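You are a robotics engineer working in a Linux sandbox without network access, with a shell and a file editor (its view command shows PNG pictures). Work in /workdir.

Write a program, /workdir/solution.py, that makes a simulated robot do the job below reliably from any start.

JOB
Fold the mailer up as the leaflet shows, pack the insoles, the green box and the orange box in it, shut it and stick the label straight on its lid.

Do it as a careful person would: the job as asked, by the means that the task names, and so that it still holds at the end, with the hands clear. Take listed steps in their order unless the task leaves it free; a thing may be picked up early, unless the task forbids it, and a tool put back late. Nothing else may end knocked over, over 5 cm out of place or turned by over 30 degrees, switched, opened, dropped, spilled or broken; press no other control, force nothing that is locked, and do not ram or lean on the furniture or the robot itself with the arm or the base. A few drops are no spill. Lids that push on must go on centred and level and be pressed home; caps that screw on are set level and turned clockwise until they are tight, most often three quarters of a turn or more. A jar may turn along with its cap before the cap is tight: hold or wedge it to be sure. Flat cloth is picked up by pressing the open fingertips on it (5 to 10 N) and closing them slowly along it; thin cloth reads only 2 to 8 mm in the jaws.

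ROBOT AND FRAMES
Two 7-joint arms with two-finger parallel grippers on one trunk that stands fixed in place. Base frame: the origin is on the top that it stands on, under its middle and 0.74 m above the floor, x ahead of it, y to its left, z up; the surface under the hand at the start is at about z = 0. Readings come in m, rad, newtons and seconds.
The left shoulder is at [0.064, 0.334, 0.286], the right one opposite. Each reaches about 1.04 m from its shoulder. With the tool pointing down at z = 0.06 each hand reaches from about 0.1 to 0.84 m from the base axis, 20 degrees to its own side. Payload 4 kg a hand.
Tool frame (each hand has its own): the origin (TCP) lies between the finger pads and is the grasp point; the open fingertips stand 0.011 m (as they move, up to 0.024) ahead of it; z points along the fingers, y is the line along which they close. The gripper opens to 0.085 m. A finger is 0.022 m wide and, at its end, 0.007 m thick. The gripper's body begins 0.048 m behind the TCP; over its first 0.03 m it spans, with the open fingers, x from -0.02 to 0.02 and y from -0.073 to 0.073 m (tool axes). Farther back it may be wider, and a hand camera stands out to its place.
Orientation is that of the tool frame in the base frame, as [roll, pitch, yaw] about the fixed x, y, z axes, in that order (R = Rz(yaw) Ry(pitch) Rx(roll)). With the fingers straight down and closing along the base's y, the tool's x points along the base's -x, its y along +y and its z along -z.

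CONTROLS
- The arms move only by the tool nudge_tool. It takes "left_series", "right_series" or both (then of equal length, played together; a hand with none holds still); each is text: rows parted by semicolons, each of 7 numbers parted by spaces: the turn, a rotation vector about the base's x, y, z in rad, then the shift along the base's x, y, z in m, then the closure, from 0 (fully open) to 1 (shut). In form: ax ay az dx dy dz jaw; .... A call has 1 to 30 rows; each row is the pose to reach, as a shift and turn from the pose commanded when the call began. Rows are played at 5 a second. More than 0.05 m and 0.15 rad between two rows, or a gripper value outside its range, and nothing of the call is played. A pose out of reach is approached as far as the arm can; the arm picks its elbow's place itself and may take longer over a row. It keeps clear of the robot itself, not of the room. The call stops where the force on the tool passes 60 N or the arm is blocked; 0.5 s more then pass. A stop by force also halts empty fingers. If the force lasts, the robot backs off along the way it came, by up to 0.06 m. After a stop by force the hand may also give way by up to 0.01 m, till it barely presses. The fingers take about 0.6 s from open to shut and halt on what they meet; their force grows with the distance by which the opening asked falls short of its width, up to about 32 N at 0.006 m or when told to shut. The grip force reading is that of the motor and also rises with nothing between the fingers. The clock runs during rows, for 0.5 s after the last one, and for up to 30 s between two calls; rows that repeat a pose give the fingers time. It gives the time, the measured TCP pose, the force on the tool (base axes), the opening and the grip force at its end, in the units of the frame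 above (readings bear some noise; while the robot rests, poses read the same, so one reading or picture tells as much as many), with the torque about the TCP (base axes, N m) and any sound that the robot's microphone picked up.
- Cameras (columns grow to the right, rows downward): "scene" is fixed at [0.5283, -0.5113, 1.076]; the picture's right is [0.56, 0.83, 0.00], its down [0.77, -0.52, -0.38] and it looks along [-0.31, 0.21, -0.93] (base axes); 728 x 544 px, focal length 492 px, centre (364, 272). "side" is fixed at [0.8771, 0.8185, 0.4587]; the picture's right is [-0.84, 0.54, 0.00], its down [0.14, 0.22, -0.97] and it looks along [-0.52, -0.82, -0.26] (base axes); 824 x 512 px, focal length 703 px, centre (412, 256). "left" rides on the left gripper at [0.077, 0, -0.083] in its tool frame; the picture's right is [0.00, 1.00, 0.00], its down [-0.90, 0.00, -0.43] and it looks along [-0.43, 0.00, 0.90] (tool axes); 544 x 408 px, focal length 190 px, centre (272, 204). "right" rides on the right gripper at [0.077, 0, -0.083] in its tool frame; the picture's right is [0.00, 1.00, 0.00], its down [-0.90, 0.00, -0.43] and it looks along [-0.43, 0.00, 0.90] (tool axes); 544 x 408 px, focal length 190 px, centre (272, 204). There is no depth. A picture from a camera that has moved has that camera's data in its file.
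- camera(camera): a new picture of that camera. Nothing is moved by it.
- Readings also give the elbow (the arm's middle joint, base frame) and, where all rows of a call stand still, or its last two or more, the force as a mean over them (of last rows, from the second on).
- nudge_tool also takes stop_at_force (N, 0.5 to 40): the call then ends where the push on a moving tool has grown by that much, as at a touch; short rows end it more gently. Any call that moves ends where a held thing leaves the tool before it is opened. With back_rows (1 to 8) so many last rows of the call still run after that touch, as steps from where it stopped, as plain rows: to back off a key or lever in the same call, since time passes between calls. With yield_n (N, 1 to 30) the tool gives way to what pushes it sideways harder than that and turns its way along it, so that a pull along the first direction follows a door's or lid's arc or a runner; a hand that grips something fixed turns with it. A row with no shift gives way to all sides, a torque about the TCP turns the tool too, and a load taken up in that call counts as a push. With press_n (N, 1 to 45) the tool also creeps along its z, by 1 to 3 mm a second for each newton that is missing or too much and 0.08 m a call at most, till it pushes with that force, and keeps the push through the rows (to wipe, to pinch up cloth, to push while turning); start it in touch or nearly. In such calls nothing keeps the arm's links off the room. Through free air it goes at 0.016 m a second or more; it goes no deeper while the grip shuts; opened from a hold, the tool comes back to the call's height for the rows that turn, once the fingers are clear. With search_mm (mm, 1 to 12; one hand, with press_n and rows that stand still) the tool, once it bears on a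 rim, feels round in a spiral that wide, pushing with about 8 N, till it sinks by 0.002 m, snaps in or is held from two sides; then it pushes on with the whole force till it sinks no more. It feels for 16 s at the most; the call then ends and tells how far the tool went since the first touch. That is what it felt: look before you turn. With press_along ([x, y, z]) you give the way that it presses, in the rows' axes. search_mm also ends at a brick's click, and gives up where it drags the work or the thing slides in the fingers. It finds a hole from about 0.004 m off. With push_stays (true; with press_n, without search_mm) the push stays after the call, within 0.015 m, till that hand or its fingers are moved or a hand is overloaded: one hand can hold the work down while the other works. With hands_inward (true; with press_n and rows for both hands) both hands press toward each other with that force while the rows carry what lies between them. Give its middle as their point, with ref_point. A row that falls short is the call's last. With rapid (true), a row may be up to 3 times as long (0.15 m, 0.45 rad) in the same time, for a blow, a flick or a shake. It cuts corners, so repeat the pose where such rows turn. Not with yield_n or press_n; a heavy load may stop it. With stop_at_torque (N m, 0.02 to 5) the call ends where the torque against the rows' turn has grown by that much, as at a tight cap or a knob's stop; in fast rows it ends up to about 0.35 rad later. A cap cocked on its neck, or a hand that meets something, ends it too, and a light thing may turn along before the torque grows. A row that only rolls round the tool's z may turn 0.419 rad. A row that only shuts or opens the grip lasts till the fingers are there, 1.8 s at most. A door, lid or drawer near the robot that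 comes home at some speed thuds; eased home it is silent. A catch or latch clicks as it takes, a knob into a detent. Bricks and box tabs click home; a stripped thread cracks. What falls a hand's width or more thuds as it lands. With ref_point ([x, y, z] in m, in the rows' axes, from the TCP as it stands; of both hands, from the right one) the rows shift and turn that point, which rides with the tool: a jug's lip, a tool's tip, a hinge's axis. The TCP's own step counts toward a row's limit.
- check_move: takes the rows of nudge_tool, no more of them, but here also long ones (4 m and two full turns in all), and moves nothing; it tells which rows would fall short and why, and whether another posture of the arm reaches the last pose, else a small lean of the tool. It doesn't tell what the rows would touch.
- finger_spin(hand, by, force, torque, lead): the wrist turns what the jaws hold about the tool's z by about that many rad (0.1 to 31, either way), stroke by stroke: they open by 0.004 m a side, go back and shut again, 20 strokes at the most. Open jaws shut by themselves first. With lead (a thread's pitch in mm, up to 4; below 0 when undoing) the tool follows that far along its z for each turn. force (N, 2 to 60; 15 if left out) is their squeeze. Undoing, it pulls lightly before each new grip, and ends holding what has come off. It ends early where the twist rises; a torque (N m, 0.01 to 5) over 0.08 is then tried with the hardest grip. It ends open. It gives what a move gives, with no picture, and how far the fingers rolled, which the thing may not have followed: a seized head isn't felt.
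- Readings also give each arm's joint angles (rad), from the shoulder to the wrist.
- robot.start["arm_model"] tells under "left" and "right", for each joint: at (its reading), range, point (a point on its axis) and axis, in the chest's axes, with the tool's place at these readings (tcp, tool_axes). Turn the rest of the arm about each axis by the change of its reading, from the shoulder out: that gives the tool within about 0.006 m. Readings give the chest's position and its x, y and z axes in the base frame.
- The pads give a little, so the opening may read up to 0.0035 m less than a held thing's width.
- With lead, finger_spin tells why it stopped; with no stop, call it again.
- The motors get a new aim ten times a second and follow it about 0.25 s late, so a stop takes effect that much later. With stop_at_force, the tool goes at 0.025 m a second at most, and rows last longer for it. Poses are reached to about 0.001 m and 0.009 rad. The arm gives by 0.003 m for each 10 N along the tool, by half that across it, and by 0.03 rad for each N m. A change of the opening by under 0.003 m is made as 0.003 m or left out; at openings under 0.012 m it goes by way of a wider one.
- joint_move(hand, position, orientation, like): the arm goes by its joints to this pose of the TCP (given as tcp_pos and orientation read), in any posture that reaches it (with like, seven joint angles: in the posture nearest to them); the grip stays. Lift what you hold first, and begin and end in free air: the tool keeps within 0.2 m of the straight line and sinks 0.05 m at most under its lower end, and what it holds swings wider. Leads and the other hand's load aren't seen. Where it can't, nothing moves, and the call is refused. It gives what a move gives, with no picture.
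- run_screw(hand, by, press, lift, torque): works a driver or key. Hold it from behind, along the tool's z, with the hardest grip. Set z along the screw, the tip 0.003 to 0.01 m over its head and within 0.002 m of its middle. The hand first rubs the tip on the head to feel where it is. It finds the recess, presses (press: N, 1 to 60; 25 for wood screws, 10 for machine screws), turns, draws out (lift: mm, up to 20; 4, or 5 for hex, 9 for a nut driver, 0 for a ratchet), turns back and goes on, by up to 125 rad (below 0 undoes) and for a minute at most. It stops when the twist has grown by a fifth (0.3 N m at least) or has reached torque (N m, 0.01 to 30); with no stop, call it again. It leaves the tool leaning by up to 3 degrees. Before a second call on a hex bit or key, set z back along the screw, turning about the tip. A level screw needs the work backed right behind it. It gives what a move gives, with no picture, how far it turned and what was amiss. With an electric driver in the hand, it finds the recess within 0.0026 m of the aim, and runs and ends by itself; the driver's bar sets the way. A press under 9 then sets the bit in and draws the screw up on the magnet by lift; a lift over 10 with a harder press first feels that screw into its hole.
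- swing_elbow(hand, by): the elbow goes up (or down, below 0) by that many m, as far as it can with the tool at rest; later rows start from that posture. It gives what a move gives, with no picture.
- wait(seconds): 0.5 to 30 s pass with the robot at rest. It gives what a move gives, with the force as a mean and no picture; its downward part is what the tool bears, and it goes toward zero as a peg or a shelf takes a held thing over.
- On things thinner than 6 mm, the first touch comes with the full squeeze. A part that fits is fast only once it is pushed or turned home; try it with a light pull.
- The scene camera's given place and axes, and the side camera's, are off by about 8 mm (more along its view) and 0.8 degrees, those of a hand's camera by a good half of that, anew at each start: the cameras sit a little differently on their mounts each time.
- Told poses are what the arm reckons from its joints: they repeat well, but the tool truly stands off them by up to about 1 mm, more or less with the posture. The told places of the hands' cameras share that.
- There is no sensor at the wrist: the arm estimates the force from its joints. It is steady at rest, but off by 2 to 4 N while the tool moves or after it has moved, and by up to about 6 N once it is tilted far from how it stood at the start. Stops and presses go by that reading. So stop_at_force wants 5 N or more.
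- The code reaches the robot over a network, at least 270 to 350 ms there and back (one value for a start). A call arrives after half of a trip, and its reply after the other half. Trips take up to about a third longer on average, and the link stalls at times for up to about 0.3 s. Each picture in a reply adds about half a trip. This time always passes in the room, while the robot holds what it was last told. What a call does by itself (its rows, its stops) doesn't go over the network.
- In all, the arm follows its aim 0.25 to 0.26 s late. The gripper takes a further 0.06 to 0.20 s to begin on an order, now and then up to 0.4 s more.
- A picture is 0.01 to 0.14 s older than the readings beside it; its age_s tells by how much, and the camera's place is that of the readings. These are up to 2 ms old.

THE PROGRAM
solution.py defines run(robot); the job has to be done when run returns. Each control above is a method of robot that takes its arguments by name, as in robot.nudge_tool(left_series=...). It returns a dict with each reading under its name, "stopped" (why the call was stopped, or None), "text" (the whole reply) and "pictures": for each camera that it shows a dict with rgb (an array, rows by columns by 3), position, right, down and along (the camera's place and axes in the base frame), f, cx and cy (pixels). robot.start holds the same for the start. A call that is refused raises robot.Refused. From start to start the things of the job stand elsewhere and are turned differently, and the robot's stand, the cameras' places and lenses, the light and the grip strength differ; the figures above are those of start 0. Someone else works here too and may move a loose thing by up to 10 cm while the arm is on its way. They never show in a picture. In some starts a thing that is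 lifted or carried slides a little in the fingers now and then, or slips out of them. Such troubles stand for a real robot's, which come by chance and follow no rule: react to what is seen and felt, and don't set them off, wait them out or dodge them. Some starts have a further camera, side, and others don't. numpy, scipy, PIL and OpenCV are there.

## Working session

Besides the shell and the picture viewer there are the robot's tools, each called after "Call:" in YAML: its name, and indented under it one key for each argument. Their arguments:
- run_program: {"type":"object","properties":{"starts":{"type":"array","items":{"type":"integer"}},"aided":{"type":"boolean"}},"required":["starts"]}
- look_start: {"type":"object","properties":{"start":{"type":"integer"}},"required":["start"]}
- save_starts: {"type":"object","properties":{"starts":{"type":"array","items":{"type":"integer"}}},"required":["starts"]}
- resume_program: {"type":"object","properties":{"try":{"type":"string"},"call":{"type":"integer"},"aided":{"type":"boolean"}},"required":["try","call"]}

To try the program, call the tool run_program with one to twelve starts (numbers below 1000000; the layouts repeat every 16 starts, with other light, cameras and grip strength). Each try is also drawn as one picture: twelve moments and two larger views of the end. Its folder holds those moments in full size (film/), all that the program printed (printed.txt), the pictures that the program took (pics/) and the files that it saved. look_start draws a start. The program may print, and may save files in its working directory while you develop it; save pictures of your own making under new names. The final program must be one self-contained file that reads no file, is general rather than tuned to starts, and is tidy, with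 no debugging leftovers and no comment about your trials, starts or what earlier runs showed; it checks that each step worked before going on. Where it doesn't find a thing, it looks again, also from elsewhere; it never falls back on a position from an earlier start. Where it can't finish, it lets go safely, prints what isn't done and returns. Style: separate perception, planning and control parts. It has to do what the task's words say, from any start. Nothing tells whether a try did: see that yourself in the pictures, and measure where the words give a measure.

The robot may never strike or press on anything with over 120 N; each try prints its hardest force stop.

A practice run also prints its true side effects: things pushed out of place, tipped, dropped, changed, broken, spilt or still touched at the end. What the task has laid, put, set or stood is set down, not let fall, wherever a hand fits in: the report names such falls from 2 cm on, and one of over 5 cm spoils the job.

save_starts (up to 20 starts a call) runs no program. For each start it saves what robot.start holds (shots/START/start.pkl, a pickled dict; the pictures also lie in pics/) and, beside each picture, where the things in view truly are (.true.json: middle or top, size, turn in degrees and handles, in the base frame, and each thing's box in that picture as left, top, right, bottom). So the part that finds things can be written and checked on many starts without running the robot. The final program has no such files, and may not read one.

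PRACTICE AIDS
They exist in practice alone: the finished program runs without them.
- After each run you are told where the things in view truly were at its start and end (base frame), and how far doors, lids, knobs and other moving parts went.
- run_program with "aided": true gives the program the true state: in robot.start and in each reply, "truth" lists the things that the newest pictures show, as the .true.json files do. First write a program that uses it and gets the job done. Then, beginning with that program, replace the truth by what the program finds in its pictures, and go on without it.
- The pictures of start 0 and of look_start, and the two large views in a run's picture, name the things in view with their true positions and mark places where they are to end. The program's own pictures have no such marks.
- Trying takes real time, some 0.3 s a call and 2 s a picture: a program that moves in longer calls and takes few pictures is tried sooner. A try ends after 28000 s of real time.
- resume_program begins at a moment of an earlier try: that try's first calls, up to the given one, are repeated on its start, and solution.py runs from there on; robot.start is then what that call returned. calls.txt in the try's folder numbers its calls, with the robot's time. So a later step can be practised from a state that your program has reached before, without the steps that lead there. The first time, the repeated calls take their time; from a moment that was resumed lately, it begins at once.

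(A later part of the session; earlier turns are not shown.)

```bash
cd /workdir && cat src/m_plans.py
```

```text
# ======================================================================================================
# Planning: the strokes, in the mailer's own frame
# ======================================================================================================
# A plan holds named ways, the shapes that the card goes through, and the points that bear on the bench.
# A crease keeps about 0.6 of its farthest bend, so each one is bent well past where it is to stay.

AROUND_TRUNK = 0.8  # how far an elbow swings forward to let its hand work behind the mailer
WALLS_UP = {"front": 85, "back": 85, "tuck": 22}
TRAY = {**WALLS_UP, **{(name, side): 90 for name in ("front ear", "back ear", "outer", "top", "inner")
                       for side in (1, -1)}}


def leading_corner(axes, direction):
    """From the middle of the shut fingertips to their edge that leads in a direction."""
    pull = direction @ axes[:, :2]
    return axes[:, :2] @ (np.where(abs(pull) > 0.02, np.sign(pull), 0) * PAD)


def pushing(hinge, out, radius, angle, axes):
    """Shut fingertips behind a panel that rises from the bench, touching it at a radius from its crease."""
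    ahead, along = swung(out, Z, angle + 90), np.cross(out, Z)
    corner = leading_corner(axes, ahead)
    return Pose(hinge + radius * swung(out, Z, angle) - ahead * CARD / 2 - corner + along * (along @ corner), axes)


def sweeping(hinge, out, inward, radius, angle, axes):
    """Shut fingers beside a flap that swings from out toward inward, at a radius from its crease."""
    ahead = swung(out, inward, angle + 90)
    standoff = CARD / 2 + leading_corner(axes, ahead) @ ahead
    return Pose(hinge + radius * swung(out, inward, angle) - ahead * standoff, axes)


def plan_lift(side, hinge, out, length, axes, press):
    """Raises a flat panel by its edge: a fingertip pushes the edge toward the crease and carries it up by
    friction, while the other hand presses the blank on the bench."""
    worker, holder = HAND_AT[side], HAND_AT[-side]
    foot = hinge + out * (leading_corner(axes, out) @ out) + Z * (leading_corner(axes, Z) @ Z - 0.001)

    def edge(beyond, angle=0):
        return Pose(foot + (length + beyond) * swung(out, Z, angle), axes)

    above = edge(0.008).shifted(0.03 * Z)
    arc = [edge(-0.0075, angle) for angle in range(0, 61, 5)]
    return SimpleNamespace(
        worker_comes=Way(worker, [above.at_height(0.12), above]),
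        holder_comes=Way(holder, [press.at_height(0.12), press.at_height(0.03)]),
        hold=Way(holder, [press]),
        lift=Way(worker, [above, edge(0.006).shifted(0.008 * Z), 0.03, edge(0.004), arc[0], 0.45 * length, *arc]),
        leave=Way(worker, [0.12, edge(0.023, 60)]),
        radial=swung(out, Z, 60), bearing=[press.tip])


def with_hands_swapped(plan):
    return SimpleNamespace(**{name: Way(OTHER[way.hand], way.poses) if isinstance(way, Way) else way
                              for name, way in vars(plan).items()})


def plans_front(mailer):
    """The ways to fold the front wall, the better ones first."""
    if mailer.faces_robot():
        return [with_hands_swapped(plan_front(side, x, lean, 0, slant))
                for lean, slant, x, side in itertools.product((0, 4, 7), (35, 42), (22, 45), (-1, 1))]
    return [plan_front(side, x, lean, holder_lean, 35)
            for lean, holder_lean, x, side in itertools.product((0, 4, 7), (0, 8, 16), (22, 45), (-1, 1))]


def plan_front(side, x, lean, holder_lean, slant):
    """Folds the front wall up. The fingers lean to lift its edge, and slant to press it down."""
    plan = plan_lift(side, mm(-side * x, -49, 0), -Y, 0.060, leaning(0, -lean),
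                     at(-side * (x - 2), 28, 3, leaning(-side * (35 + 0.6 * holder_lean), -holder_lean)))
    worker, x = HAND_AT[side], side * (47 - x)
    low, high = leaning(0, -20), leaning(side * 5, -slant)

    def wall(angle, radius):
        return pushing(mm(x, -49, 1.5), -Y, radius / 1000, angle, high)

    plan.bend = Way(worker, [0.2, at(x, -135, 45, low), at(x, -130, 8, low), 0.08, at(x, -110, 10, low),
                             at(x, -95, 22, low), wall(60, 45), wall(90, 45), wall(115, 50), wall(128, 54),
                             wall(135, 54), 0.05, wall(135, 54).shifted(mm(0, 2, -19))])
    plan.relax = Way(worker, [wall(120, 50), wall(90, 50), wall(70, 50), 0.2, at(x + side * 35, -130, 100, high)])
    return plan


def survey_stations(hands):
    """Pairs of poses to look at the bench from: one hand over its middle, the other over its own side."""
    middle = 1 if abs(hands["left"].tip[1]) < abs(hands["right"].tip[1]) else -1
    return [{HAND_AT[-side]: at(x, -side * (480 + y), 300, leaning(20, 0, X), 85),
             HAND_AT[side]: at(x, -side * (20 + y), 300, leaning(20, 0, X), 85)}
            for side, x, y in ((middle, 330, 0), (middle, 370, 90), (-middle, 330, 0))]


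def plans_aside(side):
    """Where a hand may wait, clear of the mailer and with it in view."""
    return [SimpleNamespace(waits=Way(HAND_AT[side], [at(side * 210, y, z, leaning(side * 20, lean), 85)]))
            for y, z, lean in ((-80, 150, -15), (-40, 200, -8))]


def plan_drag(camera):
    """Pinches the standing front wall from above, to slide the mailer about."""
    grip = at(40, -55, 38, leaning(0, -7, camera), 40)
    return SimpleNamespace(
        comes=Way("left", [grip.at_height(0.11)]),
        grip=Way("left", [grip.at_height(0.09), 0.15, grip, grip.opened(0.02), *[grip.opened(0)] * 2]),
        straighten=Way("left", [at(40, -49.5, 38.5, leaning(0, 1, camera))]),
        release=Way("left", [grip, grip, grip, 0.2, grip.at_height(0.11)]),
        shapes=[{"front": 85}], swivel=AROUND_TRUNK, slides=True)


def plan_slide(grip, folds):
    """The room that the mailer takes while a hand slides it."""
    return SimpleNamespace(grip=grip, shapes=[folds], slides=True)


def plan_tuck_lift():
    """Raises the tuck flap a little, so that a finger gets under the lid."""
    plan = plan_lift(1, mm(0, 205, 0), Y, 0.054, leaning(0, 0), at(0, 140, 3, leaning(0, -35)))
    plan.ready = Way("left", [at(30, 120, 120, leaning(0, 0))])
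    plan.shapes, plan.swivel = [{"front": 85}], AROUND_TRUNK
    return plan


def plan_back():
    """Folds the back wall up, by a finger that starts under the tuck flap and ends on the wall itself."""
    axes, press = leaning(0, 0), at(-182, 15, 3, leaning(-22, -20))

    def flap(angle):
        radius = np.interp(angle, [1.5, 5.5, 16, 30, 45, 60, 140], [204, 202.5, 200, 197.5, 195, 194, 197])
        return Pose(mm(-30, 60, 0) + radius / 1000 * swung(Y, Z, angle), axes)

    def wall(angle, radius):
        return pushing(mm(-30, 49, 1.5), Y, radius / 1000, angle, axes)

    return SimpleNamespace(
        worker_comes=Way("left", [at(-30, 262, 60, axes)]),
        holder_comes=Way("right", [at(-60, 0, 40, leaning(-10, -20)), press.at_height(0.03)]),
        hold=Way("right", [press]),
        bend=Way("left", [at(-30, 272, 45, axes), at(-30, 272, 6, axes), 0.05, flap(1.5), flap(5.5), 0.1,
                          *map(flap, (16, 30, 45, 60, 75, 90, 105, 120, 132, 143)),
                          0.15, wall(132, 160), wall(132, 54), wall(135, 54),
                          0.05, wall(135, 54).shifted(mm(0, -2, -26))]),
        relax=Way("left", [wall(132, 54), 0.2, wall(130, 160), *map(flap, (125, 110, 95, 85)), at(0, 100, 240, axes),
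                           at(100, -100, 250, axes)]),
        shapes=[{"front": 85, "back": angle} for angle in (0, 30, 60)], bearing=[press.tip - 0.035 * Y], swivel=AROUND_TRUNK)


def plan_side_lift(side):
    """Raises the end of a side's inner wall a little, so that a finger gets under that side."""
    press = at(side * 118, -5, 3, leaning(-side * 35, -12))
    plan = plan_lift(side, mm(side * 161, 0, 0), side * X, 0.061, leaning(0, -10 if side < 0 else 0), press)
    plan.holder_comes = Way(HAND_AT[-side], [press.at_height(0.09).shifted(mm(-side * 100, -30, 0)),
                                             press.at_height(0.03)])
    plan.shapes = [open_side(side)]
    return plan


def open_side(side):
    """The card's shape before a side is folded; side 1 comes first."""
    return {name: angle for name, angle in TRAY.items() if name in WALLS_UP or (side < 0 and name[1] > 0)}


def plan_clamp(side):
    """Holds the mailer, and its front wall upright, by a deep pinch, while the other hand works at a side."""
    hand, grip = HAND_AT[-side], at(-side * 45, -49, 4, leaning(-side * 25, 0, -X))
    wide, loose = grip.shifted(-0.008 * Y).opened(0.056), grip.at_height(0.008).opened(0.03)
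    return SimpleNamespace(
        comes=Way(hand, [wide.at_height(0.1)]),
        grip=Way(hand, [wide.at_height(0.09), wide.at_height(0.045), 0.05, *[grip.at_height(0.03).opened(0.013)] * 3,
                        0.04, grip.opened(0.013), grip, grip]),
        release=Way(hand, [loose, loose, loose, 0.2, loose.at_height(0.1)]),
        bearing=[grip.tip + 0.004 * Y])


def plan_ear(side, end):
    """Swings the ear of the back wall (end 1) or of the front wall (end -1) inward."""
    hand = HAND_AT[side]
    leans, low, farthest = ((-34, -25), 14, 166) if end > 0 else ((-14, 0), 20, 168)
    way = [at(side * 130, end * y, 30, leaning(side * 48, leans[0])) for y in (90, 26)]
    for angle in (50, 75, 100, 120, farthest - 12, farthest):
        hinge = mm(side * 90, end * 49, np.interp(angle, [25, 90], [30, low]))
        axes = leaning(side * np.interp(angle, [30, 90], [48, 31]), np.interp(angle, [50, 110], leans))
        way.append(sweeping(hinge, side * X, -end * Y, 0.031, angle, axes))
    return SimpleNamespace(
        comes=Way(hand, [at(side * 162, y, 80 if end > 0 else 55, leaning(side * 34, leans[0])) for y in (0, end * 90)]),
        bend=Way(hand, way),
        relax=Way(hand, [0.15, *way[-2:-5:-1], at(side * 125, end * 15, 28, way[3].axes),
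                         at(side * 155, 0, 55, way[2].axes)]),
        shapes=[open_side(side)])


def plan_roll(side):
    """Raises a side's outer wall and rolls its inner wall over the ears, till the tab clicks into the floor."""
    hand, behind = HAND_AT[side], leaning(side * 20, -18)

    def inner_finger(x, z, lean, gap=0):
        axes = leaning(side * lean, -15)
        outward = axes[:, 1] * np.sign(side * axes[0, 1])
        return Pose(mm(side * x, -3, z) + outward * gap / 2000, axes, gap / 1000)

    def under(*stations):
        return [inner_finger(*vec(96, -1) + radius * swung(X, Y, angle)[:2], 35) for angle, radius in stations]

    def straddle(gap, *stations):
        return [inner_finger(*station, gap) for station in stations]

    return SimpleNamespace(
        looks=Way(hand, [at(side * 150, -10, 95, leaning(side * 25, -10), 85)]),
        goes_behind=Way(hand, [at(side * 165, 10, 122, behind), at(side * 160, 100, 122, behind),
                               at(side * 120, 100, 122, behind)]),
        right_back=Way(hand, [at(side * 120, 85, 122, behind), 0.04, *[at(side * 120, 56, 122, behind)] * 2,
                              at(side * 120, 70, 122, behind), 0.15, at(side * 165, 75, 122, behind),
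                              at(side * 170, 10, 115, behind)]),
        unroll=Way(hand, [*straddle(0, (62, 115, 10), (62, 68, 10), (100, 68, 10), (125, 60, 5), (145, 46, 0),
                                    (175, 30, 0), (198, 14, 0), *[(205, 6, 0)] * 20, (205, 110, 15))]),
        comes=Way(hand, straddle(0, (230, 110, 30), (243, 60, 35), (238, 8, 35))),
        raise_wall=Way(hand, [0.09, *under((3, 116), (11, 111), (26, 109), (45, 108), (62, 108), (78, 108)),
                              0.15, *under((60, 108), (40, 106), (30, 98), *[(32, 79)] * 3),
                              0.08, *under((50, 78), (70, 78), (85, 78), (96, 78))]),
        curl=Way(hand, [0.03, inner_finger(100, 80, 35), *straddle(
            22, *[(100, 80, 35)] * 5, (88, 75.5, 35), (81.5, 74, 33), (75.7, 68.8, 25), (73, 60.7, 12),
            (73, 51, 3), (73, 45, -2), (74, 40, -10)), inner_finger(71, 32, -12, 28)]),
        pinch=Way(hand, [0.03, *straddle(0, *[(86, 31, -12)] * 3, (86.5, 31.5, -9), (87, 32, -6), (88, 32.5, -3),
                                         (88.5, 33, 0))]),
        rock_out=Way(hand, [0.03, *straddle(0, (89, 33.5, 3), (89, 34, 6), (88.5, 34.5, 9), (88, 35, 12))]),
        rock_in=Way(hand, [0.03, *straddle(0, (89.5, 33, 0), (90.5, 32, -4), (91.5, 31, -8), (92.5, 30, -12),
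                                           (93, 29.5, -14), (93.5, 29, -16))]),
        release=Way(hand, [*[inner_finger(93.5, 29, -16).opened(0.04)] * 3,
                           at(side * 89.5, -12, 122, leaning(0, -15), 40)]),
        shapes=[open_side(side)], bearing=[mm(side * 90, -10, 0)])


def up_lid(angle):
    """The direction from the lid's crease along a lid that is bent forward by an angle from upright."""
    return swung(Z, -Y, angle)


def on_lid(x, radius, angle, inside=0):
    """A point of the lid, or so many mm off its inner face."""
    return mm(x, 49, 62.5) + (radius * up_lid(angle) + inside * up_lid(angle + 90)) / 1000


def plan_open_lid():
    """Bends the lid back, out of the way of the hand that packs."""
    axes = leaning(-20, -40)
    way = [Pose(on_lid(-65, 80, angle, 9), axes) for angle in (0, -20, -40, -62)]
    return SimpleNamespace(
        comes=Way("right", [Pose(on_lid(-65, 80, 0, 30), axes)]),
        bend=Way("right", way),
        relax=Way("right", [*way[-2::-1], Pose(on_lid(-90, 100, 0, 40), axes)]))


def plan_packing():
    """The room that packing takes over the mailer."""
    return SimpleNamespace(
        lower=Way("right", [at(x, 0, z, leaning(0, 0, X), 60) for x in (-20, 20) for z in (35, 100)]),
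        shapes=[{**TRAY, "lid": -25}])


def grips_on(goods):
    """The grips on one of the goods, in its frame, each with a cost: across it, else lengthwise or by an end."""
    spots = [(0, goods.grip, 0, goods.width)]
    if goods.length < FULL_GAP:
        spots.append((5, 0, np.pi / 2, goods.length))
    else:
        spots += [(5, end * (goods.length / 2 - 0.014), 0, goods.width - 0.005) for end in (1, -1)]
    for (cost, x, yaw, gap), camera, lean in itertools.product(spots, (X, -X), range(-40, 41, 5)):
        axes = turn(Z, yaw) @ leaning(lean, 0, camera)
        yield cost + abs(lean) / 10, Pose(vec(x, 0, 0.005 + 0.4 * abs(axes[2, 0]) * PAD[0]), axes, gap)


def ajar(grip):
    return grip.opened(min(grip.gap + 0.014, FULL_GAP))


def plan_transfer(arm, goods, seen, mailer, neighbours):
    """How one of the goods is taken, in the base frame, and would then stand on the mailer's floor, in that frame.
    The grip keeps clear of the neighbouring blocks and of the lid, and leans as little as the arm's reach allows."""
    foot = min((0, BOARD, BOARD + GOODS_HEIGHT), key=lambda level: abs(level + GOODS_HEIGHT - seen.top))
    options = []
    for (cost, grip), flip in itertools.product(grips_on(goods), (0, np.pi)):
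        (take,), (put,) = seen.place.carry([grip.shifted(foot * Z)]), Place(0, 0, flip).carry([grip])
        if put.axes[1, 0] < 0.1 and put.axes[1, 2] > -0.1:
            lowest, = mailer.carry([put.shifted(0.03 * Z)])
            nearest = min(norm(arm.reach(pose)) for pose in (take, take.shifted(0.05 * Z), lowest))
            rolls, balls = vec(arm.roll(take), arm.roll(lowest)), hand_balls(ajar(take))
            overlap = max((balls[:, 3] - block.distance(balls[:, :3])).max() for block in neighbours)
            lack = max(0, WRIST_RANGE[0] + 0.005 - nearest) + max(0, abs(rolls).max() - 2.7) / 10 + max(0, overlap)
            options.append((cost + 1000 * lack + 0.3 * (abs(rolls[0]) + np.ptp(rolls)), overlap, take, put))
    _, overlap, take, put = min(options, key=lambda option: option[0])
    if overlap > 0.015:
        raise Trouble("there is no room to grip it")
    away = min((seen.place.origin - block.place.origin for block in neighbours), key=norm)
    return SimpleNamespace(take=take, put=put, by_an_end=abs(put.tip[0]) > 0.03, away=unit(away))


def sweep_rim(axes):
    """Pushes in what has fallen on the side wall, and ends with the mailer's inside in view."""
    return Way("right", [at(0, 0, 140, axes), at(-175, -15, 140, axes), at(-175, -15, 70, axes), 0.05,
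                         at(-120, 0, 70, axes), at(-45, 0, 70, axes), 0.1, at(0, 0, 110, axes, 70)])


def plan_wall_grip(side):
    """Holds the tray by a side wall."""
    hand, grip = HAND_AT[side], at(side * 89.5, -14, 40, leaning(0, -35), 36)
    return SimpleNamespace(
        comes=Way(hand, [grip.shifted(mm(0, -30, 60))]),
        grip=Way(hand, [grip.shifted(0.035 * Z), grip, grip.opened(0.02), *[grip.opened(0)] * 2]),
        release=Way(hand, [grip, grip, grip, grip.shifted(mm(0, -10, 45))]))


def plan_steady():
    """Holds the tray by a finger on its side wall, where the lid is in the way of a grip."""
    press = at(99, -10, 61, leaning(21, -12, swung(X, -Y, 12)))
    return SimpleNamespace(
        comes=Way("left", [press.shifted(mm(40, -30, 50)), press.shifted(0.025 * Z)]),
        hold=Way("left", [press]))


def plan_tuck(lid, tuck):
    """Creases the tuck flap: pinches its end and rolls the wrist."""
    def flap(lid, tuck, gap=0, x=-55):
        along = up_lid(lid + tuck)
        return Pose(on_lid(x, 95, lid) + 0.041 * along, pointing(X, -along), gap / 1000)

    return SimpleNamespace(
        comes=Way("right", [flap(lid, tuck, 85, -160)]),
        grip=Way("right", [0.15, flap(lid, tuck, 70, -145), flap(lid, tuck, 70), *[flap(lid, tuck)] * 2]),
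        bend=Way("right", [*[flap(angle, tuck) for angle in np.arange(lid - 15, -20, -15)],
                           flap(-20, 30), flap(-12, 50), flap(-5, 70),
                           *[flap(0, angle) for angle in (90, 110, 125, 138)]]),
        relax=Way("right", [flap(0, 120), flap(0, 100), flap(0, 82)]),
        release=Way("right", [*[flap(0, 82, 30)] * 3, 0.2, flap(0, 82, 30, -165)]),
        shapes=[{**TRAY, "lid": -25}])


def plan_wing(side, lid=-8):
    """Swings one of the lid's wings inward."""
    hand, axes = HAND_AT[side], pointing(vec(-side, 0.45, -0.25), -Y)

    def beside(x, inside):
        return Pose(on_lid(side * x, 52, lid, inside), axes)

    def wing(angle, give=0):
        return sweeping(on_lid(side * 82, 52, lid + give), side * X, up_lid(lid + give + 90), 0.040, angle, axes)

    return SimpleNamespace(
        comes=Way(hand, [beside(175, 30)]),
        bend=Way(hand, [0.2, beside(160, -35), 0.1, beside(120, -35), wing(0), wing(30, 5), wing(60, 5), wing(90),
                        wing(120), wing(145, -4), wing(160, -6), wing(172, -4)]),
        relax=Way(hand, [0.15, wing(150), wing(120), wing(90), beside(160, 60)]),
        shapes=[TRAY])


def plan_shut(lid=-13, tuck=80):
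    """Shuts the lid with one finger on it, while the other bends the tuck flap in behind the front wall."""
    press = at(-99, -10, 61, leaning(-21, -12, -X))

    def straddle(angle, bend, on_flap, radius, loose=0):
        angle = max(angle, min(lid, 50))
        back = on_lid(25, radius, angle, -1.5)
        front = on_lid(25, 95, angle) + (on_flap * up_lid(angle + bend) - 1.5 * up_lid(angle + bend + 90)) / 1000
        across = unit(back - front)
        front = front - across * loose / 1000
        return Pose((back + front) / 2, pointing(np.cross(across, X), -X), norm(back - front))

    def top(angle):
        return Pose(on_lid(25, 72, angle, -1.5) - 0.025 * Y, leaning(0, 0, -X), 0.05)

    first = straddle(35, min(tuck, 75), 42, 65)
    stations = [(38, 90, 39, 65), (42, 103, 35, 65), (45, 112, 31, 65), (52, 113, 30, 65), (58, 113, 30, 65),
                (63, 113, 28, 66), (70, 110, 23, 68)]
    return SimpleNamespace(
        holder_comes=Way("right", [press.shifted(mm(-40, -30, 50)), press.shifted(0.025 * Z)]),
        hold=Way("right", [press]),
        worker_comes=Way("left", [at(150, -50, 200, leaning(30, -25), 85)]),
        ready=Way("left", [at(60, 40, 215, first.axes, 85)]),
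        catch=Way("left", [0.2, *[at(25, 50, z, first.axes, 85) for z in (200, 175)], 0.1,
                           at(25, 30, 140, first.axes, 85), at(25, 10, 132, first.axes, 85),
                           straddle(35, min(tuck, 75), 42, 65, loose=20)]),
        guide=Way("left", [0.02, *[first] * 3, *[straddle(*station) for station in stations for _ in range(3)]]),
        descend=Way("left", [0.2, top(70).at_height(0.2), top(70).shifted(0.03 * Z)]),
        bend=Way("left", [0.04, *map(top, (76, 84, 90, 96, 96))]),
        relax=Way("left", [0.02, top(90), top(90).shifted(0.012 * Z), 0.1, top(90).shifted(0.07 * Z).opened(FULL_GAP)]),
        looks=Way("right", [at(-150, 0, 130, leaning(-20, -10, -X), 85)]),
        shapes=[TRAY], bearing=[mm(-90, -35, 0)])


def plans_peel(label):
    """The ways to take the label, the better ones first."""
    looking = leaning(0, -15, Y) if label.faces_robot() else leaning(0, -30, -X)
    return [plan_peel(looking, slant, rolling) for slant in (25, 10, 40, 60) for rolling in (1, 0.5)]


def plan_peel(looking, slant, rolling):
    """Takes the label by a free corner and peels it off lengthwise; in the label's frame.
    The fingers come at a slant to its edge, and roll by a share of the angle by which it is peeled."""
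    level = at(39, -23, 0, pointing(swung(Y, -X, slant), -X))
    grip = level.turned(turn(level.axes[:, 0], rad(22)), level.tip).at_height(FEEDER_HEIGHT + 0.0035)

    def peeled(angle, up_to):
        tip = grip.turned(turn(Y, -rad(angle)), vec(up_to / 1000, 0, FEEDER_HEIGHT)).tip
        return Pose(tip, turn(Y, -rolling * rad(angle)) @ grip.axes)

    wide = grip.opened(0.03)
    way = [peeled(*station) for station in ((15, 20), (30, 17), (40, 10), (45, 0), (45, -17), (45, -35), (45, -60))]
    return SimpleNamespace(
        held=level,
        ready=Way("left", [at(30, -20, 160, looking, 85)]),
        comes=Way("left", [wide.backed(0.05).shifted(0.03 * Z)]),
        grip=Way("left", [wide.backed(0.025), 0.05, wide, grip.opened(0.015), grip, grip]),
        peel=Way("left", [0.025, *way, 0.1, way[-1].shifted(0.03 * Z)]),
        leaves=Way("left", [at(30, -20, 230, looking)]))


def plan_stick(grip):
    """Lays the label, held in a grip, on the lid, far edge first; the other hand pins it and dabs it all over.
    The sagging label turns a little as it flattens, which is allowed for."""
    axes, grip = leaning(-15, -8), grip.turned(turn(Z, rad(2)), np.zeros(3))
    sloping = turn(Y, rad(6)) @ turn(X, -rad(28)) @ grip.axes

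    def held(slope, lift=0):
        far_edge = vec(grip.tip[0], LABEL[1] / 2, 0)
        return Pose(far_edge + mm(0, 0, 63 + lift) - norm(far_edge - grip.tip) * swung(Y, -Z, slope), sloping)

    def dab(x, y):
        return [0.1, at(x, y, 78, axes), 0.03, *[at(x, y, 63.5, axes)] * 2]

    laid = held(11.5)
    loose = laid.shifted(0.005 * sloping[:, 1] * np.sign(sloping[2, 1])).opened(0.01)
    return SimpleNamespace(
        comes=Way("left", [held(28, 60).shifted(mm(60, -30, 0)), held(28, 25)]),
        other_looks=Way("right", [at(-70, 35, 130, axes, 85)]),
        lay=Way("left", [held(28, 15), 0.02, held(28), held(18), laid]),
        pin=Way("right", [at(-30, 22, 110, axes), *dab(-15, 20)]),
        release=Way("left", [*[loose] * 5, 0.02, loose.shifted(mm(10, -25, 0)), 0.1, loose.shifted(mm(60, -70, 40))]),
        dab=Way("right", [at(-15, 20, 78, axes)] + [pose for y in (22, 0, -22) for x in (-30, 5, 40)
                                                    for pose in (*dab(x, y), 0.1, at(x, y, 78, axes))]),
        inspect=Way("right", [at(-15, 45, 135, axes, 85)]))


def choose_places(room, label_grip):
    """Where the mailer is to lie for each stage. The handy places are where the arms' joints are most at ease."""
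    def folding(side):
        return [plan_ear(side, -1), plan_clamp(side), plan_ear(side, 1), plan_roll(side)]

    stages = {
        "back": ((0.28, -0.16, 90), [plan_drag(-X), plan_tuck_lift(), plan_back()]),
        ("lift", 1): ((0.28, -0.16, 90), [plan_side_lift(1), plan_clamp(1)]),
        ("roll", 1): ((0.28, -0.16, 90), folding(1)),
        ("lift", -1): ((0.255, -0.12, 103), [plan_clamp(1), plan_side_lift(-1), plan_clamp(-1)]),
        ("roll", -1): ((0.255, -0.12, 103), [*folding(-1), plan_open_lid()]),
        "pack": ((0.255, -0.16, 92), [plan_clamp(-1), plan_packing(), plan_wall_grip(1)]),
        ("wing", -1): ((0.255, -0.15, 112), [plan_wall_grip(1), plan_tuck(-24, 23), plan_wing(-1)]),
        ("wing", 1): ((0.255, -0.18, 88), [plan_wall_grip(1), plan_wall_grip(-1), plan_wing(1)]),
        "shut": ((0.25, -0.15, 108), [plan_wall_grip(-1), plan_shut(), plan_stick(label_grip)]),
    }
    places = {}
    for stage, ((x, y, yaw), plans) in stages.items():
        handy = Place(x, y, rad(yaw))
        places[stage] = room.best_place(plans, handy)
        if stage[0] == "roll" and not room.fits(plans, places[stage]):
            front_ear, clamp, *rest = plans
            slide = plan_slide(clamp.comes, open_side(stage[1]))
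            places[stage] = room.best_place([slide, clamp, *rest], handy, widely=True)
            places["front ear", stage[1]] = room.best_place([slide, clamp, front_ear], places[stage])
    return places
```

```bash
cd /workdir && cat src/h_eyes.py src/e_card.py src/b_model.py
```

```text
# ======================================================================================================
# Perception: what the job asks to see
# ======================================================================================================


class Eyes:
    """Finds the things in pictures of the hand cameras. What is not found comes back as None."""

    def __init__(self, first_pictures, mirrored):
        self.card = Card()
        self.things = flat_things(mirrored)
        self.open_pictures = {hand: [first_pictures[hand]] if hand in first_pictures else [] for hand in HANDS}
        self.mounts = {}

    def calibrate(self, hand, picture, pose):
        """Learns where a camera sits, from one more picture with its gripper open, and tells whether that worked."""
        self.open_pictures[hand].append(picture)
        if mount := find_mount(self.open_pictures[hand], pose):
            self.mounts[hand] = mount
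        return hand in self.mounts

    def view(self, hand, picture, poses):
        pose, (position, axes) = poses[hand], self.mounts[hand]
        balls = [hand_balls(poses[each])[:GRIPPER_BALLS if each == hand else None] for each in HANDS]
        return View(picture, pose.tcp + pose.axes @ position, pose.axes @ axes, np.vstack(balls))

    def find_blank(self, views):
        """The place of the flat mailer, anywhere on the bench."""
        matches = Map(views, CARD, *BENCH).matches([(kraft, [panel.outline for panel in PANELS.values()])], 90, 4)
        fit = max((self.card.fit(views, place, {}) for place, _ in matches), key=lambda fit: fit.score)
        return Place(*fit.values[:3]) if fit.support > 0.33 else None

    def find_mailer(self, views, place, folds, outcomes):
        """The mailer's place, near where it was, and the angles of the folds that may have changed.
        The first of the outcomes is the meant one; another has to fit clearly better."""
        fresh = set().union(*outcomes)
        fits = [self.card.fit(views, place, {**folds, **outcome}, fresh) for outcome in outcomes]
        fit = max(fits, key=lambda fit: fit.support + 0.02 * (fit is fits[0]))
        if fit.support < 0.46:
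            moved = self.card.fit(views, place, {**folds, **outcomes[0]}, fresh, widely=True)
            if moved.support > max(fit.support + 0.04, 0.42) and moved.score > fit.score:
                fit = moved
        angles = dict(zip(self.card.names[1:], fit.values[3:]))
        return Place(*fit.values[:3]) if fit.support > 0.32 else None, {name: angles[name] for name in fresh}

    @staticmethod
    def find_leaflet(views, blank):
        """The place of the leaflet, if it stands close behind the flat mailer."""
        width, run, height = LEAFLET
        sheet = outline_pieces(np.array([vec(x, y, 0) for x, y in rectangle(1, 1, 0, 0.5)]), longest=0.05)
        sheet = sheet @ [(width, 0, 0), (0, run, height), (0, 0, 0)]
        rough = Fit(views, lambda values: Place(*values).to_base(sheet), leaflet_evidence,
                    [blank.origin[0] + 0.3, blank.origin[1], -np.pi / 2], [0.05, 0.12, 0.15])
        fits = rough.rivals(4, [0, 1, 2], 8, 13, 40)
        for fit in fits:
            fit.refine(roughness=2)
        fit = max(fits, key=lambda fit: fit.score)
        return Place(*fit.values) if fit.support > 0.4 else None

    def find_goods(self, views, goods, foot=BOARD, around=None):
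        return self.things[goods.name].find(views, around, foot + GOODS_HEIGHT, 0.005)

    def lies_in_mailer(self, views, goods, foot, mailer):
        """Whether the main colour of one of the goods shows well inside the mailer's walls, however it leans."""
        plane = Map(views, foot + GOODS_HEIGHT, mailer, (0.13, 0.13))
        shade, _ = self.things[goods.name].pattern[0]
        points = mailer.to_own(plane.points[plane.shaded(shade) > 0.9])[:, :2]
        points = points[np.all(abs(points) < mm(115, 50), axis=1)]
        room = mm(100, 58) - vec(goods.length, goods.width) / 2
        return len(points) * CELL ** 2 > 0.028 ** 2 and np.all(abs(points.mean(axis=0)) < room)

    def find_label(self, views, around=None):
        """The place of the label on its feeder."""
        seen = self.things["label"].find(views, around, FEEDER_HEIGHT, 0, FEEDER)
        return seen and seen.place

    def find_stuck_label(self, views, mailer):
        seen = self.things["label"].find(views, mailer, RIM, 0)
        return seen and seen.place

    def find_held_label(self, views, hand, grip):
        """How the fingers hold the label, in its frame, given the hand's pose and the grip that was meant."""
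        label = self.things["label"]

        def model(values):
            sag = turn_by(vec(*values[3:], 0))
            return Place(*values[:3]).to_base(label.flat - grip.tip + HELD_OFFSET) @ (hand.axes @ grip.axes.T @ sag).T + hand.tip

        fit = Fit(views, model, label.evidence, [0, 0, 0, *HELD_SAG], [0.004, 0.004, 0.15, 0.015, 0.015])
        fit.search([0, 1, 2], 3, 11, 40)
        fit.refine()
        x, y, yaw = fit.values[:3]
        return grip.shifted(-vec(x, y, 0)).turned(turn(Z, -yaw), grip.tip) if fit.support > 0.35 else None


# ======================================================================================================
# Perception: the mailer
# ======================================================================================================


def card_evidence(colours, widths):
    light, tint = step_in(brightness(colours), 0.8, 0.05), step_in(redness(colours), 1.8, 0.03)
    half = np.where(widths > 0.5, np.maximum(widths, 2.2), 0) / 2
    rims = (abs(beyond(light, widths / 2 - half)) + abs(beyond(light, widths / 2 + half))) / 2
    return 0.8 * rims - 0.4 * beyond(tint, widths) - 0.12


class Card:
    """The mailer's edges, at any place and with any folds."""

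    def __init__(self):
        self.names = list(PANELS)
        self.map = np.full((1200, 1200), 255, np.uint8)  # the panels of the blank, in half millimetres
        for k, panel in enumerate(PANELS.values()):
            cv2.fillPoly(self.map, [np.int32(2 * np.array(panel.outline) + 600)], k)
        pieces, owners = [], []
        for k, panel in enumerate(PANELS.values()):
            for piece in self.around(panel.outline):
                beside = self.panel_at(piece[2])
                if beside == 255:
                    pieces.append(piece)
                    owners.append((k, k))
                elif self.names[beside] == panel.parent:
                    middle = piece[:2].mean(axis=0)
                    for height in (-0.002, 0.0025):
                        pieces.append(np.array([*piece[:2], middle + height / 2 * Z, middle]) + height * Z)
                        owners.append((k, beside))
        for piece in np.concatenate([self.around(slot) for slot in SLOTS]):
            piece[2] = piece[0] + piece[1] - piece[2]
            pieces.append(piece)
            owners.append((0, 0))
        self.flat, self.owners = np.array(pieces), np.array(owners, int).T

    @staticmethod
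    def around(outline):
        return outline_pieces(np.array([mm(x, y, 0) + CARD / 2 * Z for x, y in outline]), CARD)

    def panel_at(self, points):
        x, y = np.moveaxis(np.clip(np.rint(2000 * points[..., :2]) + 600, 0, 1199).astype(int), -1, 0)
        return self.map[y, x]

    def frames(self, values):
        """The panels' turns and shifts in the base frame; values are the place and then the folds."""
        place = Place(*values[:3])
        axes, shifts = map(np.array, zip(*folded(dict(zip(self.names[1:], values[3:]))).values()))
        return place.axes @ axes, place.to_base(shifts)

    def pieces(self, values):
        """A crease's two edges, outside and inside, lie halfway between where its two panels would take them."""
        axes, shifts = (part[self.owners].mean(axis=0) for part in self.frames(values))
        return self.flat @ axes.transpose(0, 2, 1) + shifts[:, None]

    def unhidden(self, values, pieces, view):
        axes, shifts = self.frames(values)
        middle = pieces[:, :2].mean(axis=1)
        up = pieces[:, 3] - middle
        rim = pieces[:, 2] + 1.2 * up * np.sign((up * (view.position - middle)).sum(axis=1, keepdims=True))
        points, eye = (rim - shifts[:, None]) @ axes, (view.position - shifts[:, None]) @ axes
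        crease = self.owners[0] != self.owners[1]
        hidden = crease & (values[2 + self.owners[0]] < 40)
        for face in (0, CARD):
            share = (face - points[..., 2:]) / (eye - points + 1e-9)[..., 2:]
            met = self.panel_at(points + share * (eye - points)) == np.arange(len(axes))[:, None]
            met[self.owners[0], np.arange(len(pieces))] &= crease
            hidden |= (met & (abs(share[..., 0] - 0.5) < 0.5)).any(axis=0)
        return ~hidden

    def fit(self, views, place, folds, fresh=(), widely=False):
        """Fits the mailer within about 12 mm of a place, or widely around it.
        The fresh folds may be far from the given angles."""
        names = self.names[1:]
        spreads = (0.045, 0.045, 0.25) if widely else (0.005, 0.005, 0.035)
        rough = Fit(views, self.pieces, card_evidence, [*place.origin[:2], place.yaw, *(folds.get(n, 0) for n in names)],
                    [*spreads, *(8 if name in fresh else 2.5 * (name in folds) for name in names)], self.unhidden)
        fits = rough.rivals(4, [0, 1, 2], *((8, 13, 40) if widely else (2, 9, 24)))
        for fit in fits:
            for k, name in enumerate(names, 3):
                if name in fresh:
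                    fit.search([k], 5, 9, 20, span=3)
            fit.refine()
        return max(fits, key=lambda fit: fit.score)


# ======================================================================================================
# Models of the things
# ======================================================================================================

FULL_GAP = 0.085
PAD = mm(11, 7.5)  # half the width of a fingertip, and its thickness
CARD = 0.003
RIM = 0.0635  # the height of the folded mailer

# The mailer's own frame: the origin lies under the middle of its floor, y points to the lid, x to side 1.
# A panel hangs on its parent by a crease; hinge is that crease's point nearest to the origin.
# All in mm on the flat blank.
Panel = namedtuple("Panel", "parent hinge outline")


def both_sides(*half):
    return [(-x, y) for x, y in half[::-1]] + list(half)


def both_ends(*half):
    return [(x, -y) for x, y in half] + list(half[::-1])


def mailer_panels():
    panels = {
        "floor": Panel(None, (0, 0), both_sides((93, -49), (93, 49))),
        "front": Panel("floor", (0, -49), both_sides((4, -100), (9, -104), (10.5, -110), (90, -110), (90, -49))),
        "back": Panel("floor", (0, 49), both_sides((90, 110), (90, 49))),
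        "lid": Panel("back", (0, 110), both_sides((82.5, 205), (82.5, 110))),
        "tuck": Panel("lid", (0, 205), both_sides((57, 259), (71, 253), (77, 239), (77, 205))),
    }
    ear = [(90, 52.5), (130.5, 52.5), (134.5, 56.5), (134.5, 91.5), (109, 107), (90, 107)]
    for side in (1, -1):
        for name, parent, hinge, outline in (
                ("front ear", "front", 90, [(x, -y) for x, y in ear]),
                ("back ear", "back", 90, ear),
                ("wing", "lid", 82.5, [(82.5, 112), (100, 118), (118, 131), (133.5, 152), (133.5, 180), (82.5, 198)]),
                ("outer", "floor", 93, both_ends((93, 50), (154, 50))),
                ("top", ("outer", side), 154, both_ends((154, 46.5), (161, 46.5))),
                ("inner", ("top", side), 161, both_ends((161, 46.5), (220, 44), (220, 9.5), (222, 9.5)))):
            panels[name, side] = Panel(parent, (side * hinge, 0), [(side * x, y) for x, y in outline])
    return panels


PANELS = mailer_panels()
SLOTS = [both_ends((side * 84, 11), (side * 88.5, 11)) for side in (1, -1)]


def folded(folds):
    """For each panel its turn and shift from the flat blank, with the creases bent by the given degrees."""
    frames = {}
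    for name, panel in PANELS.items():
        axes, shift = frames[name] = frames.get(panel.parent, (np.eye(3), np.zeros(3)))
        if folds.get(name):
            x, y = panel.hinge
            bent = axes @ turn((np.sign(y), -np.sign(x), 0), rad(folds[name]))
            frames[name] = bent, shift + (axes - bent) @ (x / 1000, y / 1000, CARD / 2)
    return frames


def panel_corners(folds):
    """For each panel its corners, halfway through the card, in the mailer's frame."""
    frames = folded(folds)
    return {name: np.array([mm(x, y, 0) + CARD / 2 * Z for x, y in panel.outline]) @ frames[name][0].T + frames[name][1]
            for name, panel in PANELS.items()}


# grip: where along its length the thing is carried; play: how much wider than it the fingers open to let it go.
Goods = namedtuple("Goods", "name length width grip play")
GOODS = (Goods("insoles", 0.139, 0.050, -0.018, 0.001),
         Goods("green box", 0.075, 0.054, 0.0, 0.005),
         Goods("orange box", 0.070, 0.046, 0.0, 0.006))
GOODS_HEIGHT = 0.016
INSOLE_ENDS = ([(-30, 22), (-52, 23), (-65, 16), (-70, 5), (-65, -6), (-52, -13), (-30, -14.5)],
               [(10, 22), (35, 25.5), (55, 20), (66, 11), (70, 0), (65, -12), (50, -22), (30, -26), (10, -24)])
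BOARD = 0.009

# The label's own frame: x along its length, y toward its feeder.
LABEL = mm(100, 66)
FEEDER_HEIGHT = 0.0755

# The leaflet's own frame: x along its foot, y the way it leans. Its width, how far it leans, and its height:
LEAFLET = mm(420, 153, 265)

GRIPPER_BALLS = 9


def hand_balls(pose):
    """Balls (x, y, z, radius) that together cover a hand: first its gripper, then its wrist and camera."""
    half = 1000 * pose.gap / 2
    balls = [(0, side * y, -back, radius) for side in (1, -1)
             for y, back, radius in ((half + 2, 10, 12), (half + 8, 30, 15), (half + 12, 52, 23), (45, 88, 26))]
    balls += [(0, 0, -back, 46) for back in (110, 150, 200, 250, 300, 335)]
    balls += [(-30, 0, -130, 28), (75, 0, -128, 30), (55, 0, -185, 45)]
    balls = np.array(balls) / 1000
    return np.column_stack([balls[:, :3] @ pose.axes.T + pose.tip, balls[:, 3]])
```

```bash
cd /workdir && cat src/a_geom.py; cat dev/b.py; sed -n 1,200p dev/mock.py
```

```text
"""Folds the mailer, packs the goods in it, shuts it and sticks the label on its lid.

The parts: geometry, models of the things, perception, planning, control.
Lengths are in metres and angles in radians, except in mm(), at(), leaning() and the fold angles,
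which take millimetres and degrees.
"""
import contextlib
import copy
import itertools
import re
from collections import namedtuple
from functools import partial
from types import SimpleNamespace

import cv2
import numpy as np
from scipy import ndimage
from scipy.spatial.transform import Rotation

# ======================================================================================================
# Geometry
# ======================================================================================================

HANDS = ("left", "right")
HAND_AT = {1: "left", -1: "right"}
OTHER = {"left": "right", "right": "left"}
X, Y, Z = np.eye(3)
rad, deg = np.radians, np.degrees


class Trouble(Exception):
    """A step did not work."""


def vec(*values):
    return np.array(values, float)


def mm(*values):
    return vec(*values) / 1000


def norm(v):
    return np.linalg.norm(v, axis=-1)


def unit(v):
    return v / np.maximum(norm(v), 1e-12)[..., None]


def wrap(angle, period=2 * np.pi):
    return (angle + period / 2) % period - period / 2


def swung(start, toward, degrees):
    """A direction turned from one unit vector toward another that is square to it."""
    return start * np.cos(rad(degrees)) + toward * np.sin(rad(degrees))


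def turn(axis, angle):
    """The matrix of a turn about a unit axis."""
    x, y, z = axis
    k = np.array([[0, -z, y], [z, 0, -x], [-y, x, 0]])
    return np.eye(3) + np.sin(angle) * k + (1 - np.cos(angle)) * k @ k


def turn_by(vector):
    return turn(unit(vector), norm(vector))


def turn_between(start, end):
    return Rotation.from_matrix(end @ start.T).as_rotvec()


class Place:
    """Where a thing lies on the bench: its middle and its turn about the vertical."""

    def __init__(self, x, y, yaw):
        self.origin = vec(x, y, 0)
        self.yaw = wrap(yaw)
        self.axes = turn(Z, yaw)

    def to_base(self, points):
        return points @ self.axes.T + self.origin

    def to_own(self, points):
        return (points - self.origin) @ self.axes

    def moved(self, x, y, yaw):
        """The place after a shift along its own axes and a turn."""
        return Place(*self.to_base(vec(x, y, 0))[:2], self.yaw + yaw)

    def distance(self, other, period=2 * np.pi):
        """About how far the points of a hand-sized thing lie apart at the two places."""
        return norm(self.origin - other.origin) + 0.1 * abs(wrap(self.yaw - other.yaw, period))

    def carry(self, poses):
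        """Poses that are given in the thing's own frame, in the base frame; numbers among them stay."""
        return [Pose(self.to_base(p.tip), self.axes @ p.axes, p.gap) if isinstance(p, Pose) else p for p in poses]

    def faces_robot(self):
        """Whether the thing's front, at its own -y, is toward the robot."""
        return self.axes[0, 1] > 0

    def own_pose(self, pose):
        return Pose(self.to_own(pose.tip), self.axes.T @ pose.axes, pose.gap)


def finger_reach(gap):
    """How far the fingertips stand ahead of the TCP: they swing on links."""
    return np.sqrt(0.0575 ** 2 - (max(gap, 0) / 2 - 0.0057) ** 2) - 0.0332


class Pose:
    """A hand: the point between its fingertips, its tool axes (columns) and its opening."""

    def __init__(self, tip, axes, gap=0.0):
        self.tip, self.axes, self.gap = tip, axes, gap

    @classmethod
    def from_tcp(cls, tcp, axes, gap):
        return cls(tcp + axes[:, 2] * finger_reach(gap), axes, gap)

    @property
    def tcp(self):
        return self.tip - self.axes[:, 2] * finger_reach(self.gap)

    def shifted(self, by):
        return Pose(self.tip + by, self.axes, self.gap)

    def backed(self, distance):
        return self.shifted(-distance * self.axes[:, 2])

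    def at_height(self, z):
        return self.shifted((z - self.tip[2]) * Z)

    def opened(self, gap):
        """Another opening, with the fingertips kept at their depth."""
        return Pose(self.tip, self.axes, gap)

    def squeezing(self):
        """Told to shut on something as wide as the opening, so that the hand stays where it is."""
        return Pose.from_tcp(self.tcp, self.axes, 0)

    def turned(self, rotation, pivot):
        return Pose(pivot + rotation @ (self.tip - pivot), rotation @ self.axes, self.gap)

    def reflected(self, signs):
        return Pose(self.tip * signs, self.axes * np.outer(signs, signs), self.gap)

    def toward(self, end, share):
        swing = turn_by(share * turn_between(self.axes, end.axes))
        return Pose(self.tip + share * (end.tip - self.tip), swing @ self.axes,
                    self.gap + share * (end.gap - self.gap))


def at(x, y, z, axes, gap=0):
    return Pose(mm(x, y, z), axes, gap / 1000)


def pointing(fingers, camera):
    """Tool axes with the fingers along a direction and the camera on the given side."""
    z = unit(fingers)
    x = unit(camera - z * (camera @ z))
    return np.column_stack([x, np.cross(z, x), z])


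def upright(axes):
    """Tool axes tilted the shortest way until the fingers point down."""
    return Rotation.align_vectors([-Z], [axes[:, 2]])[0].as_matrix() @ axes


def leaning(toward_x, toward_y, camera=-Y):
    """Tool axes with the fingers down and the wrist leaning by so many degrees toward x and y."""
    return pointing(-vec(np.tan(rad(toward_x)), np.tan(rad(toward_y)), 1), camera)
import json,sys,glob,pickle,subprocess,os
os.chdir('/workdir'); out=''.join(open(f).read() for f in sorted(glob.glob('src/[a-y]_*.py')))+open('dev/model.py').read()
res='RESUME_N=0; RESUME=None\n'; tail=''; st='0'
for a in sys.argv[1:]:
    if a[0]=='@':
        r,n=a[1:].split(':'); d=glob.glob(f'runs/{r}*' if '_' not in r else f'runs/{r}')[0]; S={}; st=str(int(d.split('start')[1])%16)
        with open(d+'/states.pkl','rb') as f:
            try:
                while 1: k,v=pickle.load(f); S[k]=v
            except EOFError: pass
        res=f'RESUME_N={n}; RESUME={pickle.dumps(S[int(n)])!r}\n'
        L=[l for l in map(json.loads,open(d+'/log.jsonl')) if l['n']<=int(n) and 'left_width' in l][-1]
        res+='RESUME_J=%r\n'%{h:L[h+'_joint angles'] for h in('left','right')}
    elif '=' in a: tail+=a+'\n'
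    elif a.isdigit(): st=a
    else: tail+=open(f'dev/{a}.py').read()
open('solution.py','w').write(out+res+open('dev/lib2.py').read()+tail)
os.system(f'python3 dev/mock.py {st} 2>&1 | tail -40 | cut -c1-200; date')
"""kinematic mock: only catches python errors and row-limit errors"""
import sys,pickle,runpy,io,contextlib,os,numpy as np
from scipy.spatial.transform import Rotation as R
from scipy.spatial.distance import cdist
NT=27
def cloud(p,q,j):
    h=(1-j)*.0425; tip=np.sqrt(.0575**2-(h-.0057)**2)-.0332; P=[]
    for d,x,y in((0,.011,h+.008),(.007,.011,h+.0127),(.02,.011,h+.018),(.038,.0195,h+.026),(.05,.0195,h+.0315),(.07,.0195,max(.048,h+.03)),(.088,.0195,.062+h*.2)):
        P+=[(a*x,b*y,tip-d) for a in(-1,0,1) for b in(-1,0,1)]
    for z in np.arange(-.05,-.33,-.02): P+=[((.0375 if z>-.12 else .044)*np.cos(a),(.0375 if z>-.12 else .044)*np.sin(a),z) for a in np.arange(12)*np.pi/6]
    P+=[(x,y,z) for x in(-.054,.06,.08,.10) for y in(-.02,0,.02) for z in(-.085,-.105,-.125)]+[(x,y,z) for x in(.06,.09) for y in(-.045,-.02,0,.02,.045) for z in(-.15,-.17)]
    return q.apply(P)+p

def turn(axis,a): return R.from_rotvec(axis*a).as_matrix()
class Kin:
    def __init__(self,model,chest):
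        self.limits=np.array(model["range"]); self.zero=np.array(model["at"]); self.points=np.array(model["point"])+chest
        self.axes=np.array([a/np.linalg.norm(a) for a in np.array(model["axis"])]); self.tcp=np.array(model["tcp"])+chest; self.tool=R.from_matrix(np.array(model["tool_axes"]).T).as_matrix()
    def forward(self,joints):
        axes,shift,points,directions=np.eye(3),np.zeros(3),[],[]
        for point,axis,angle in zip(self.points,self.axes,joints-self.zero):
            points.append(axes@point+shift); directions.append(axes@axis); axes=axes@G['turn'](axis,angle); shift=points[-1]-axes@point
        return axes@self.tcp+shift,axes@self.tool,np.array(points),np.array(directions)
    def follow(self,joints,pose):
        for _ in range(2):
            tcp,tool,points,axes=self.forward(joints); J=np.vstack([np.cross(axes,tcp-points).T,axes.T])
            joints=joints+J.T@np.linalg.solve(J@J.T+1e-4*np.eye(6),np.concatenate([pose.tcp-tcp,G['turn_between'](tool,pose.axes)]))
        return joints
class Mock:
    class Refused(Exception): pass
    def __init__(s,n):
        import json
        s.start=pickle.load(open(f'/workdir/shots/{n}/start.pkl','rb')); T={}
        for c in('scene','side','left','right'):
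            for t in json.load(open(f'/workdir/shots/{n}/pics/000_{c}.true.json'))['things']: T[t['name']]=t
        for k,y in(('insoles',-.5),('green box',-.58),('orange box',-.66)): T.setdefault(k,dict(name=k,centre=[.2,y,0],yaw=0))
        s.start['truth']=list(T.values()); s.st=dict(s.start,text='',stopped=None); s.A=G['Rig'](s,s.start,False).arms; s.T=T; s.arms={h:Kin(s.start['arm_model'][h],np.array(s.start['chest position'])) for h in s.A}
    def who(s):
        return G['where']()
        f=sys._getframe(3); N=[]
        while f and f.f_code.co_name!='run':
            if f.f_code.co_name not in('play','move','stroke','travel','<module>'): N.append(f'{f.f_code.co_name}:{f.f_lineno}')
            f=f.f_back
        return N[:2]
    def nudge_tool(s,**k):
        C={h:[cloud(s.st[h+'_tcp_pos'],R.from_euler('xyz',s.st[h+'_orientation']),1-s.st[h+'_width']/.085)]*30 for h in('left','right')}
        for h in('left','right'):
            if h+'_series' in k:
                rows=np.array([[float(v) for v in r.split()] for r in k[h+'_series'].split(';')]); assert len(rows)<=30
                a=np.vstack([np.zeros(7),rows]); m=3 if k.get('rapid') else 1
                assert np.linalg.norm(np.diff(a[:,3:6],axis=0),axis=1).max()<=0.05*m
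                assert (R.from_rotvec(a[1:,:3])*R.from_rotvec(a[:-1,:3]).inv()).magnitude().max()<=0.15*m
                P=s.st[h+'_tcp_pos']+rows[:,3:6]; Q=R.from_rotvec(rows[:,:3])*R.from_euler('xyz',s.st[h+'_orientation'])
                d=np.linalg.norm(P-0.3095*Q.apply([0,0,1])-[0.06,0.33 if h=='left' else -0.33,0.286],axis=1)
                if d.min()<0.243 or d.max()>0.72: print('REACH',h,s.who(),d.min().round(3),d.max().round(3),file=sys.stderr)
                J=np.array(s.st[h+'_joint angles']); JJ=[]
                p0,q0=np.array(s.st[h+'_tcp_pos']),R.from_euler('xyz',s.st[h+'_orientation'])
                for p,q in zip(P,Q):
                    for u in(.5,1): J=s.arms[h].follow(J,G['Pose'].from_tcp(p0+u*(p-p0),(R.from_rotvec(u*(q*q0.inv()).as_rotvec())*q0).as_matrix(),0))
                    p0,q0=p,q; JJ.append(J)
                JJ=np.array(JJ); s.st[h+'_joint angles']=list(J); m=np.minimum(JJ-s.arms[h].limits[:,0],s.arms[h].limits[:,1]-JJ).min(0)
                if m.min()<0.02: print('JOINT',h,s.who(),'j',m.argmin()+1,m.min().round(2),'j6',abs(JJ[:,5]).min().round(2),file=sys.stderr)
                if os.environ.get('JV')==h: print(s.who(),J.round(2),file=sys.stderr)
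                C[h]=[cloud(p,q,j) for p,q,j in zip(P,Q,rows[:,6])]
                s.st[h+'_tcp_pos']=list(s.st[h+'_tcp_pos']+rows[-1,3:6]); s.st[h+'_width']=0.085*(1-rows[-1,6])
                s.st[h+'_orientation']=list((R.from_rotvec(rows[-1,:3])*R.from_euler('xyz',s.st[h+'_orientation'])).as_euler('xyz'))
        d=min(cdist(a,b).min() for a,b in zip(*C.values())); z=min(a[:,2].min() for c in C.values() for a in [x[NT:] for x in c])
        if d<0.012 or z<-0.002: print('CLOSE',s.who(),d.round(3),z.round(3),file=sys.stderr)
        for nm in('mailer leaflet','label'):
            if nm in s.T and 'peel' not in s.who():
                t=s.T[nm]; pl=G['Place'](*t['centre'][:2],np.radians(t['yaw'])); b=G['feeder_block'](pl) if nm=='label' else G['Easel'](pl.moved(0,-.0965,0))
                for h,c in C.items():
                    D=np.array([b.distance(x) for x in c]); dd=D.min()
                    if dd<.008 and h+'_series' in k: print('NEAR',nm,h,s.who(),dd.round(3),'row',D.min(1).argmin(),len(c),'pt',D.min(0).argmin(),D.shape[1],file=sys.stderr)
        s.st['t']+=len(rows)*0.2+0.85; w=s.who(); out=dict(s.st,text='click' if 'rock_in' in w else '')
        for h in('left','right'):
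            if h+'_series' in k:
                if w.startswith('hold') or 'crease' in w: out[h+'_force']=[0,0,32]
                if w.endswith(':lift'): out[h+'_force']=[0,0,12]
                if s.st[h+'_width']<1e-4: out[h+'_width']=.01 if 'wall.grip' in w or 'rock' in w else 0.0005 if 'peel' in w else .003 if w.endswith(('grip','slide')) else .05 if w.startswith(('pack','pick','set_down')) else 0
                P=s.arms[h].forward(np.array(s.st[h+'_joint angles']))[2]; d=np.linalg.norm(np.linspace(P[3],P[5],20)[:,:2],axis=1).min()
                if d<0.075: print('POLE',h,w,d.round(3),file=sys.stderr)
        return out
    def joint_move(s,hand,position,orientation,like=None):
        s.st[hand+'_tcp_pos']=position; s.st[hand+'_orientation']=orientation; s.st[hand+'_joint angles']=like; s.st['t']+=4; return dict(s.st)
    def swing_elbow(s,hand,by):
        J=s.A[hand].posture(G['Pose'].from_tcp(np.array(s.st[hand+'_tcp_pos']),R.from_euler('xyz',s.st[hand+'_orientation']).as_matrix(),0),0)
        if s.st[hand+'_joint angles'][5]<0: print('FLIPPED',hand,file=sys.stderr)
        s.st[hand+'_joint angles']=list(J); s.st['t']+=3; return dict(s.st)
    def wait(s,seconds): s.st['t']+=seconds; return dict(s.st)
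    def __getattr__(s,n): return lambda **k: dict(s.st)
os.chdir('/tmp'); G=runpy.run_path('/workdir/solution.py'); m=Mock(int(sys.argv[1]) if len(sys.argv)>1 else 0)
with contextlib.redirect_stdout(io.StringIO()): G['run'](m)
print('mock ok, t',round(m.st['t']))
```

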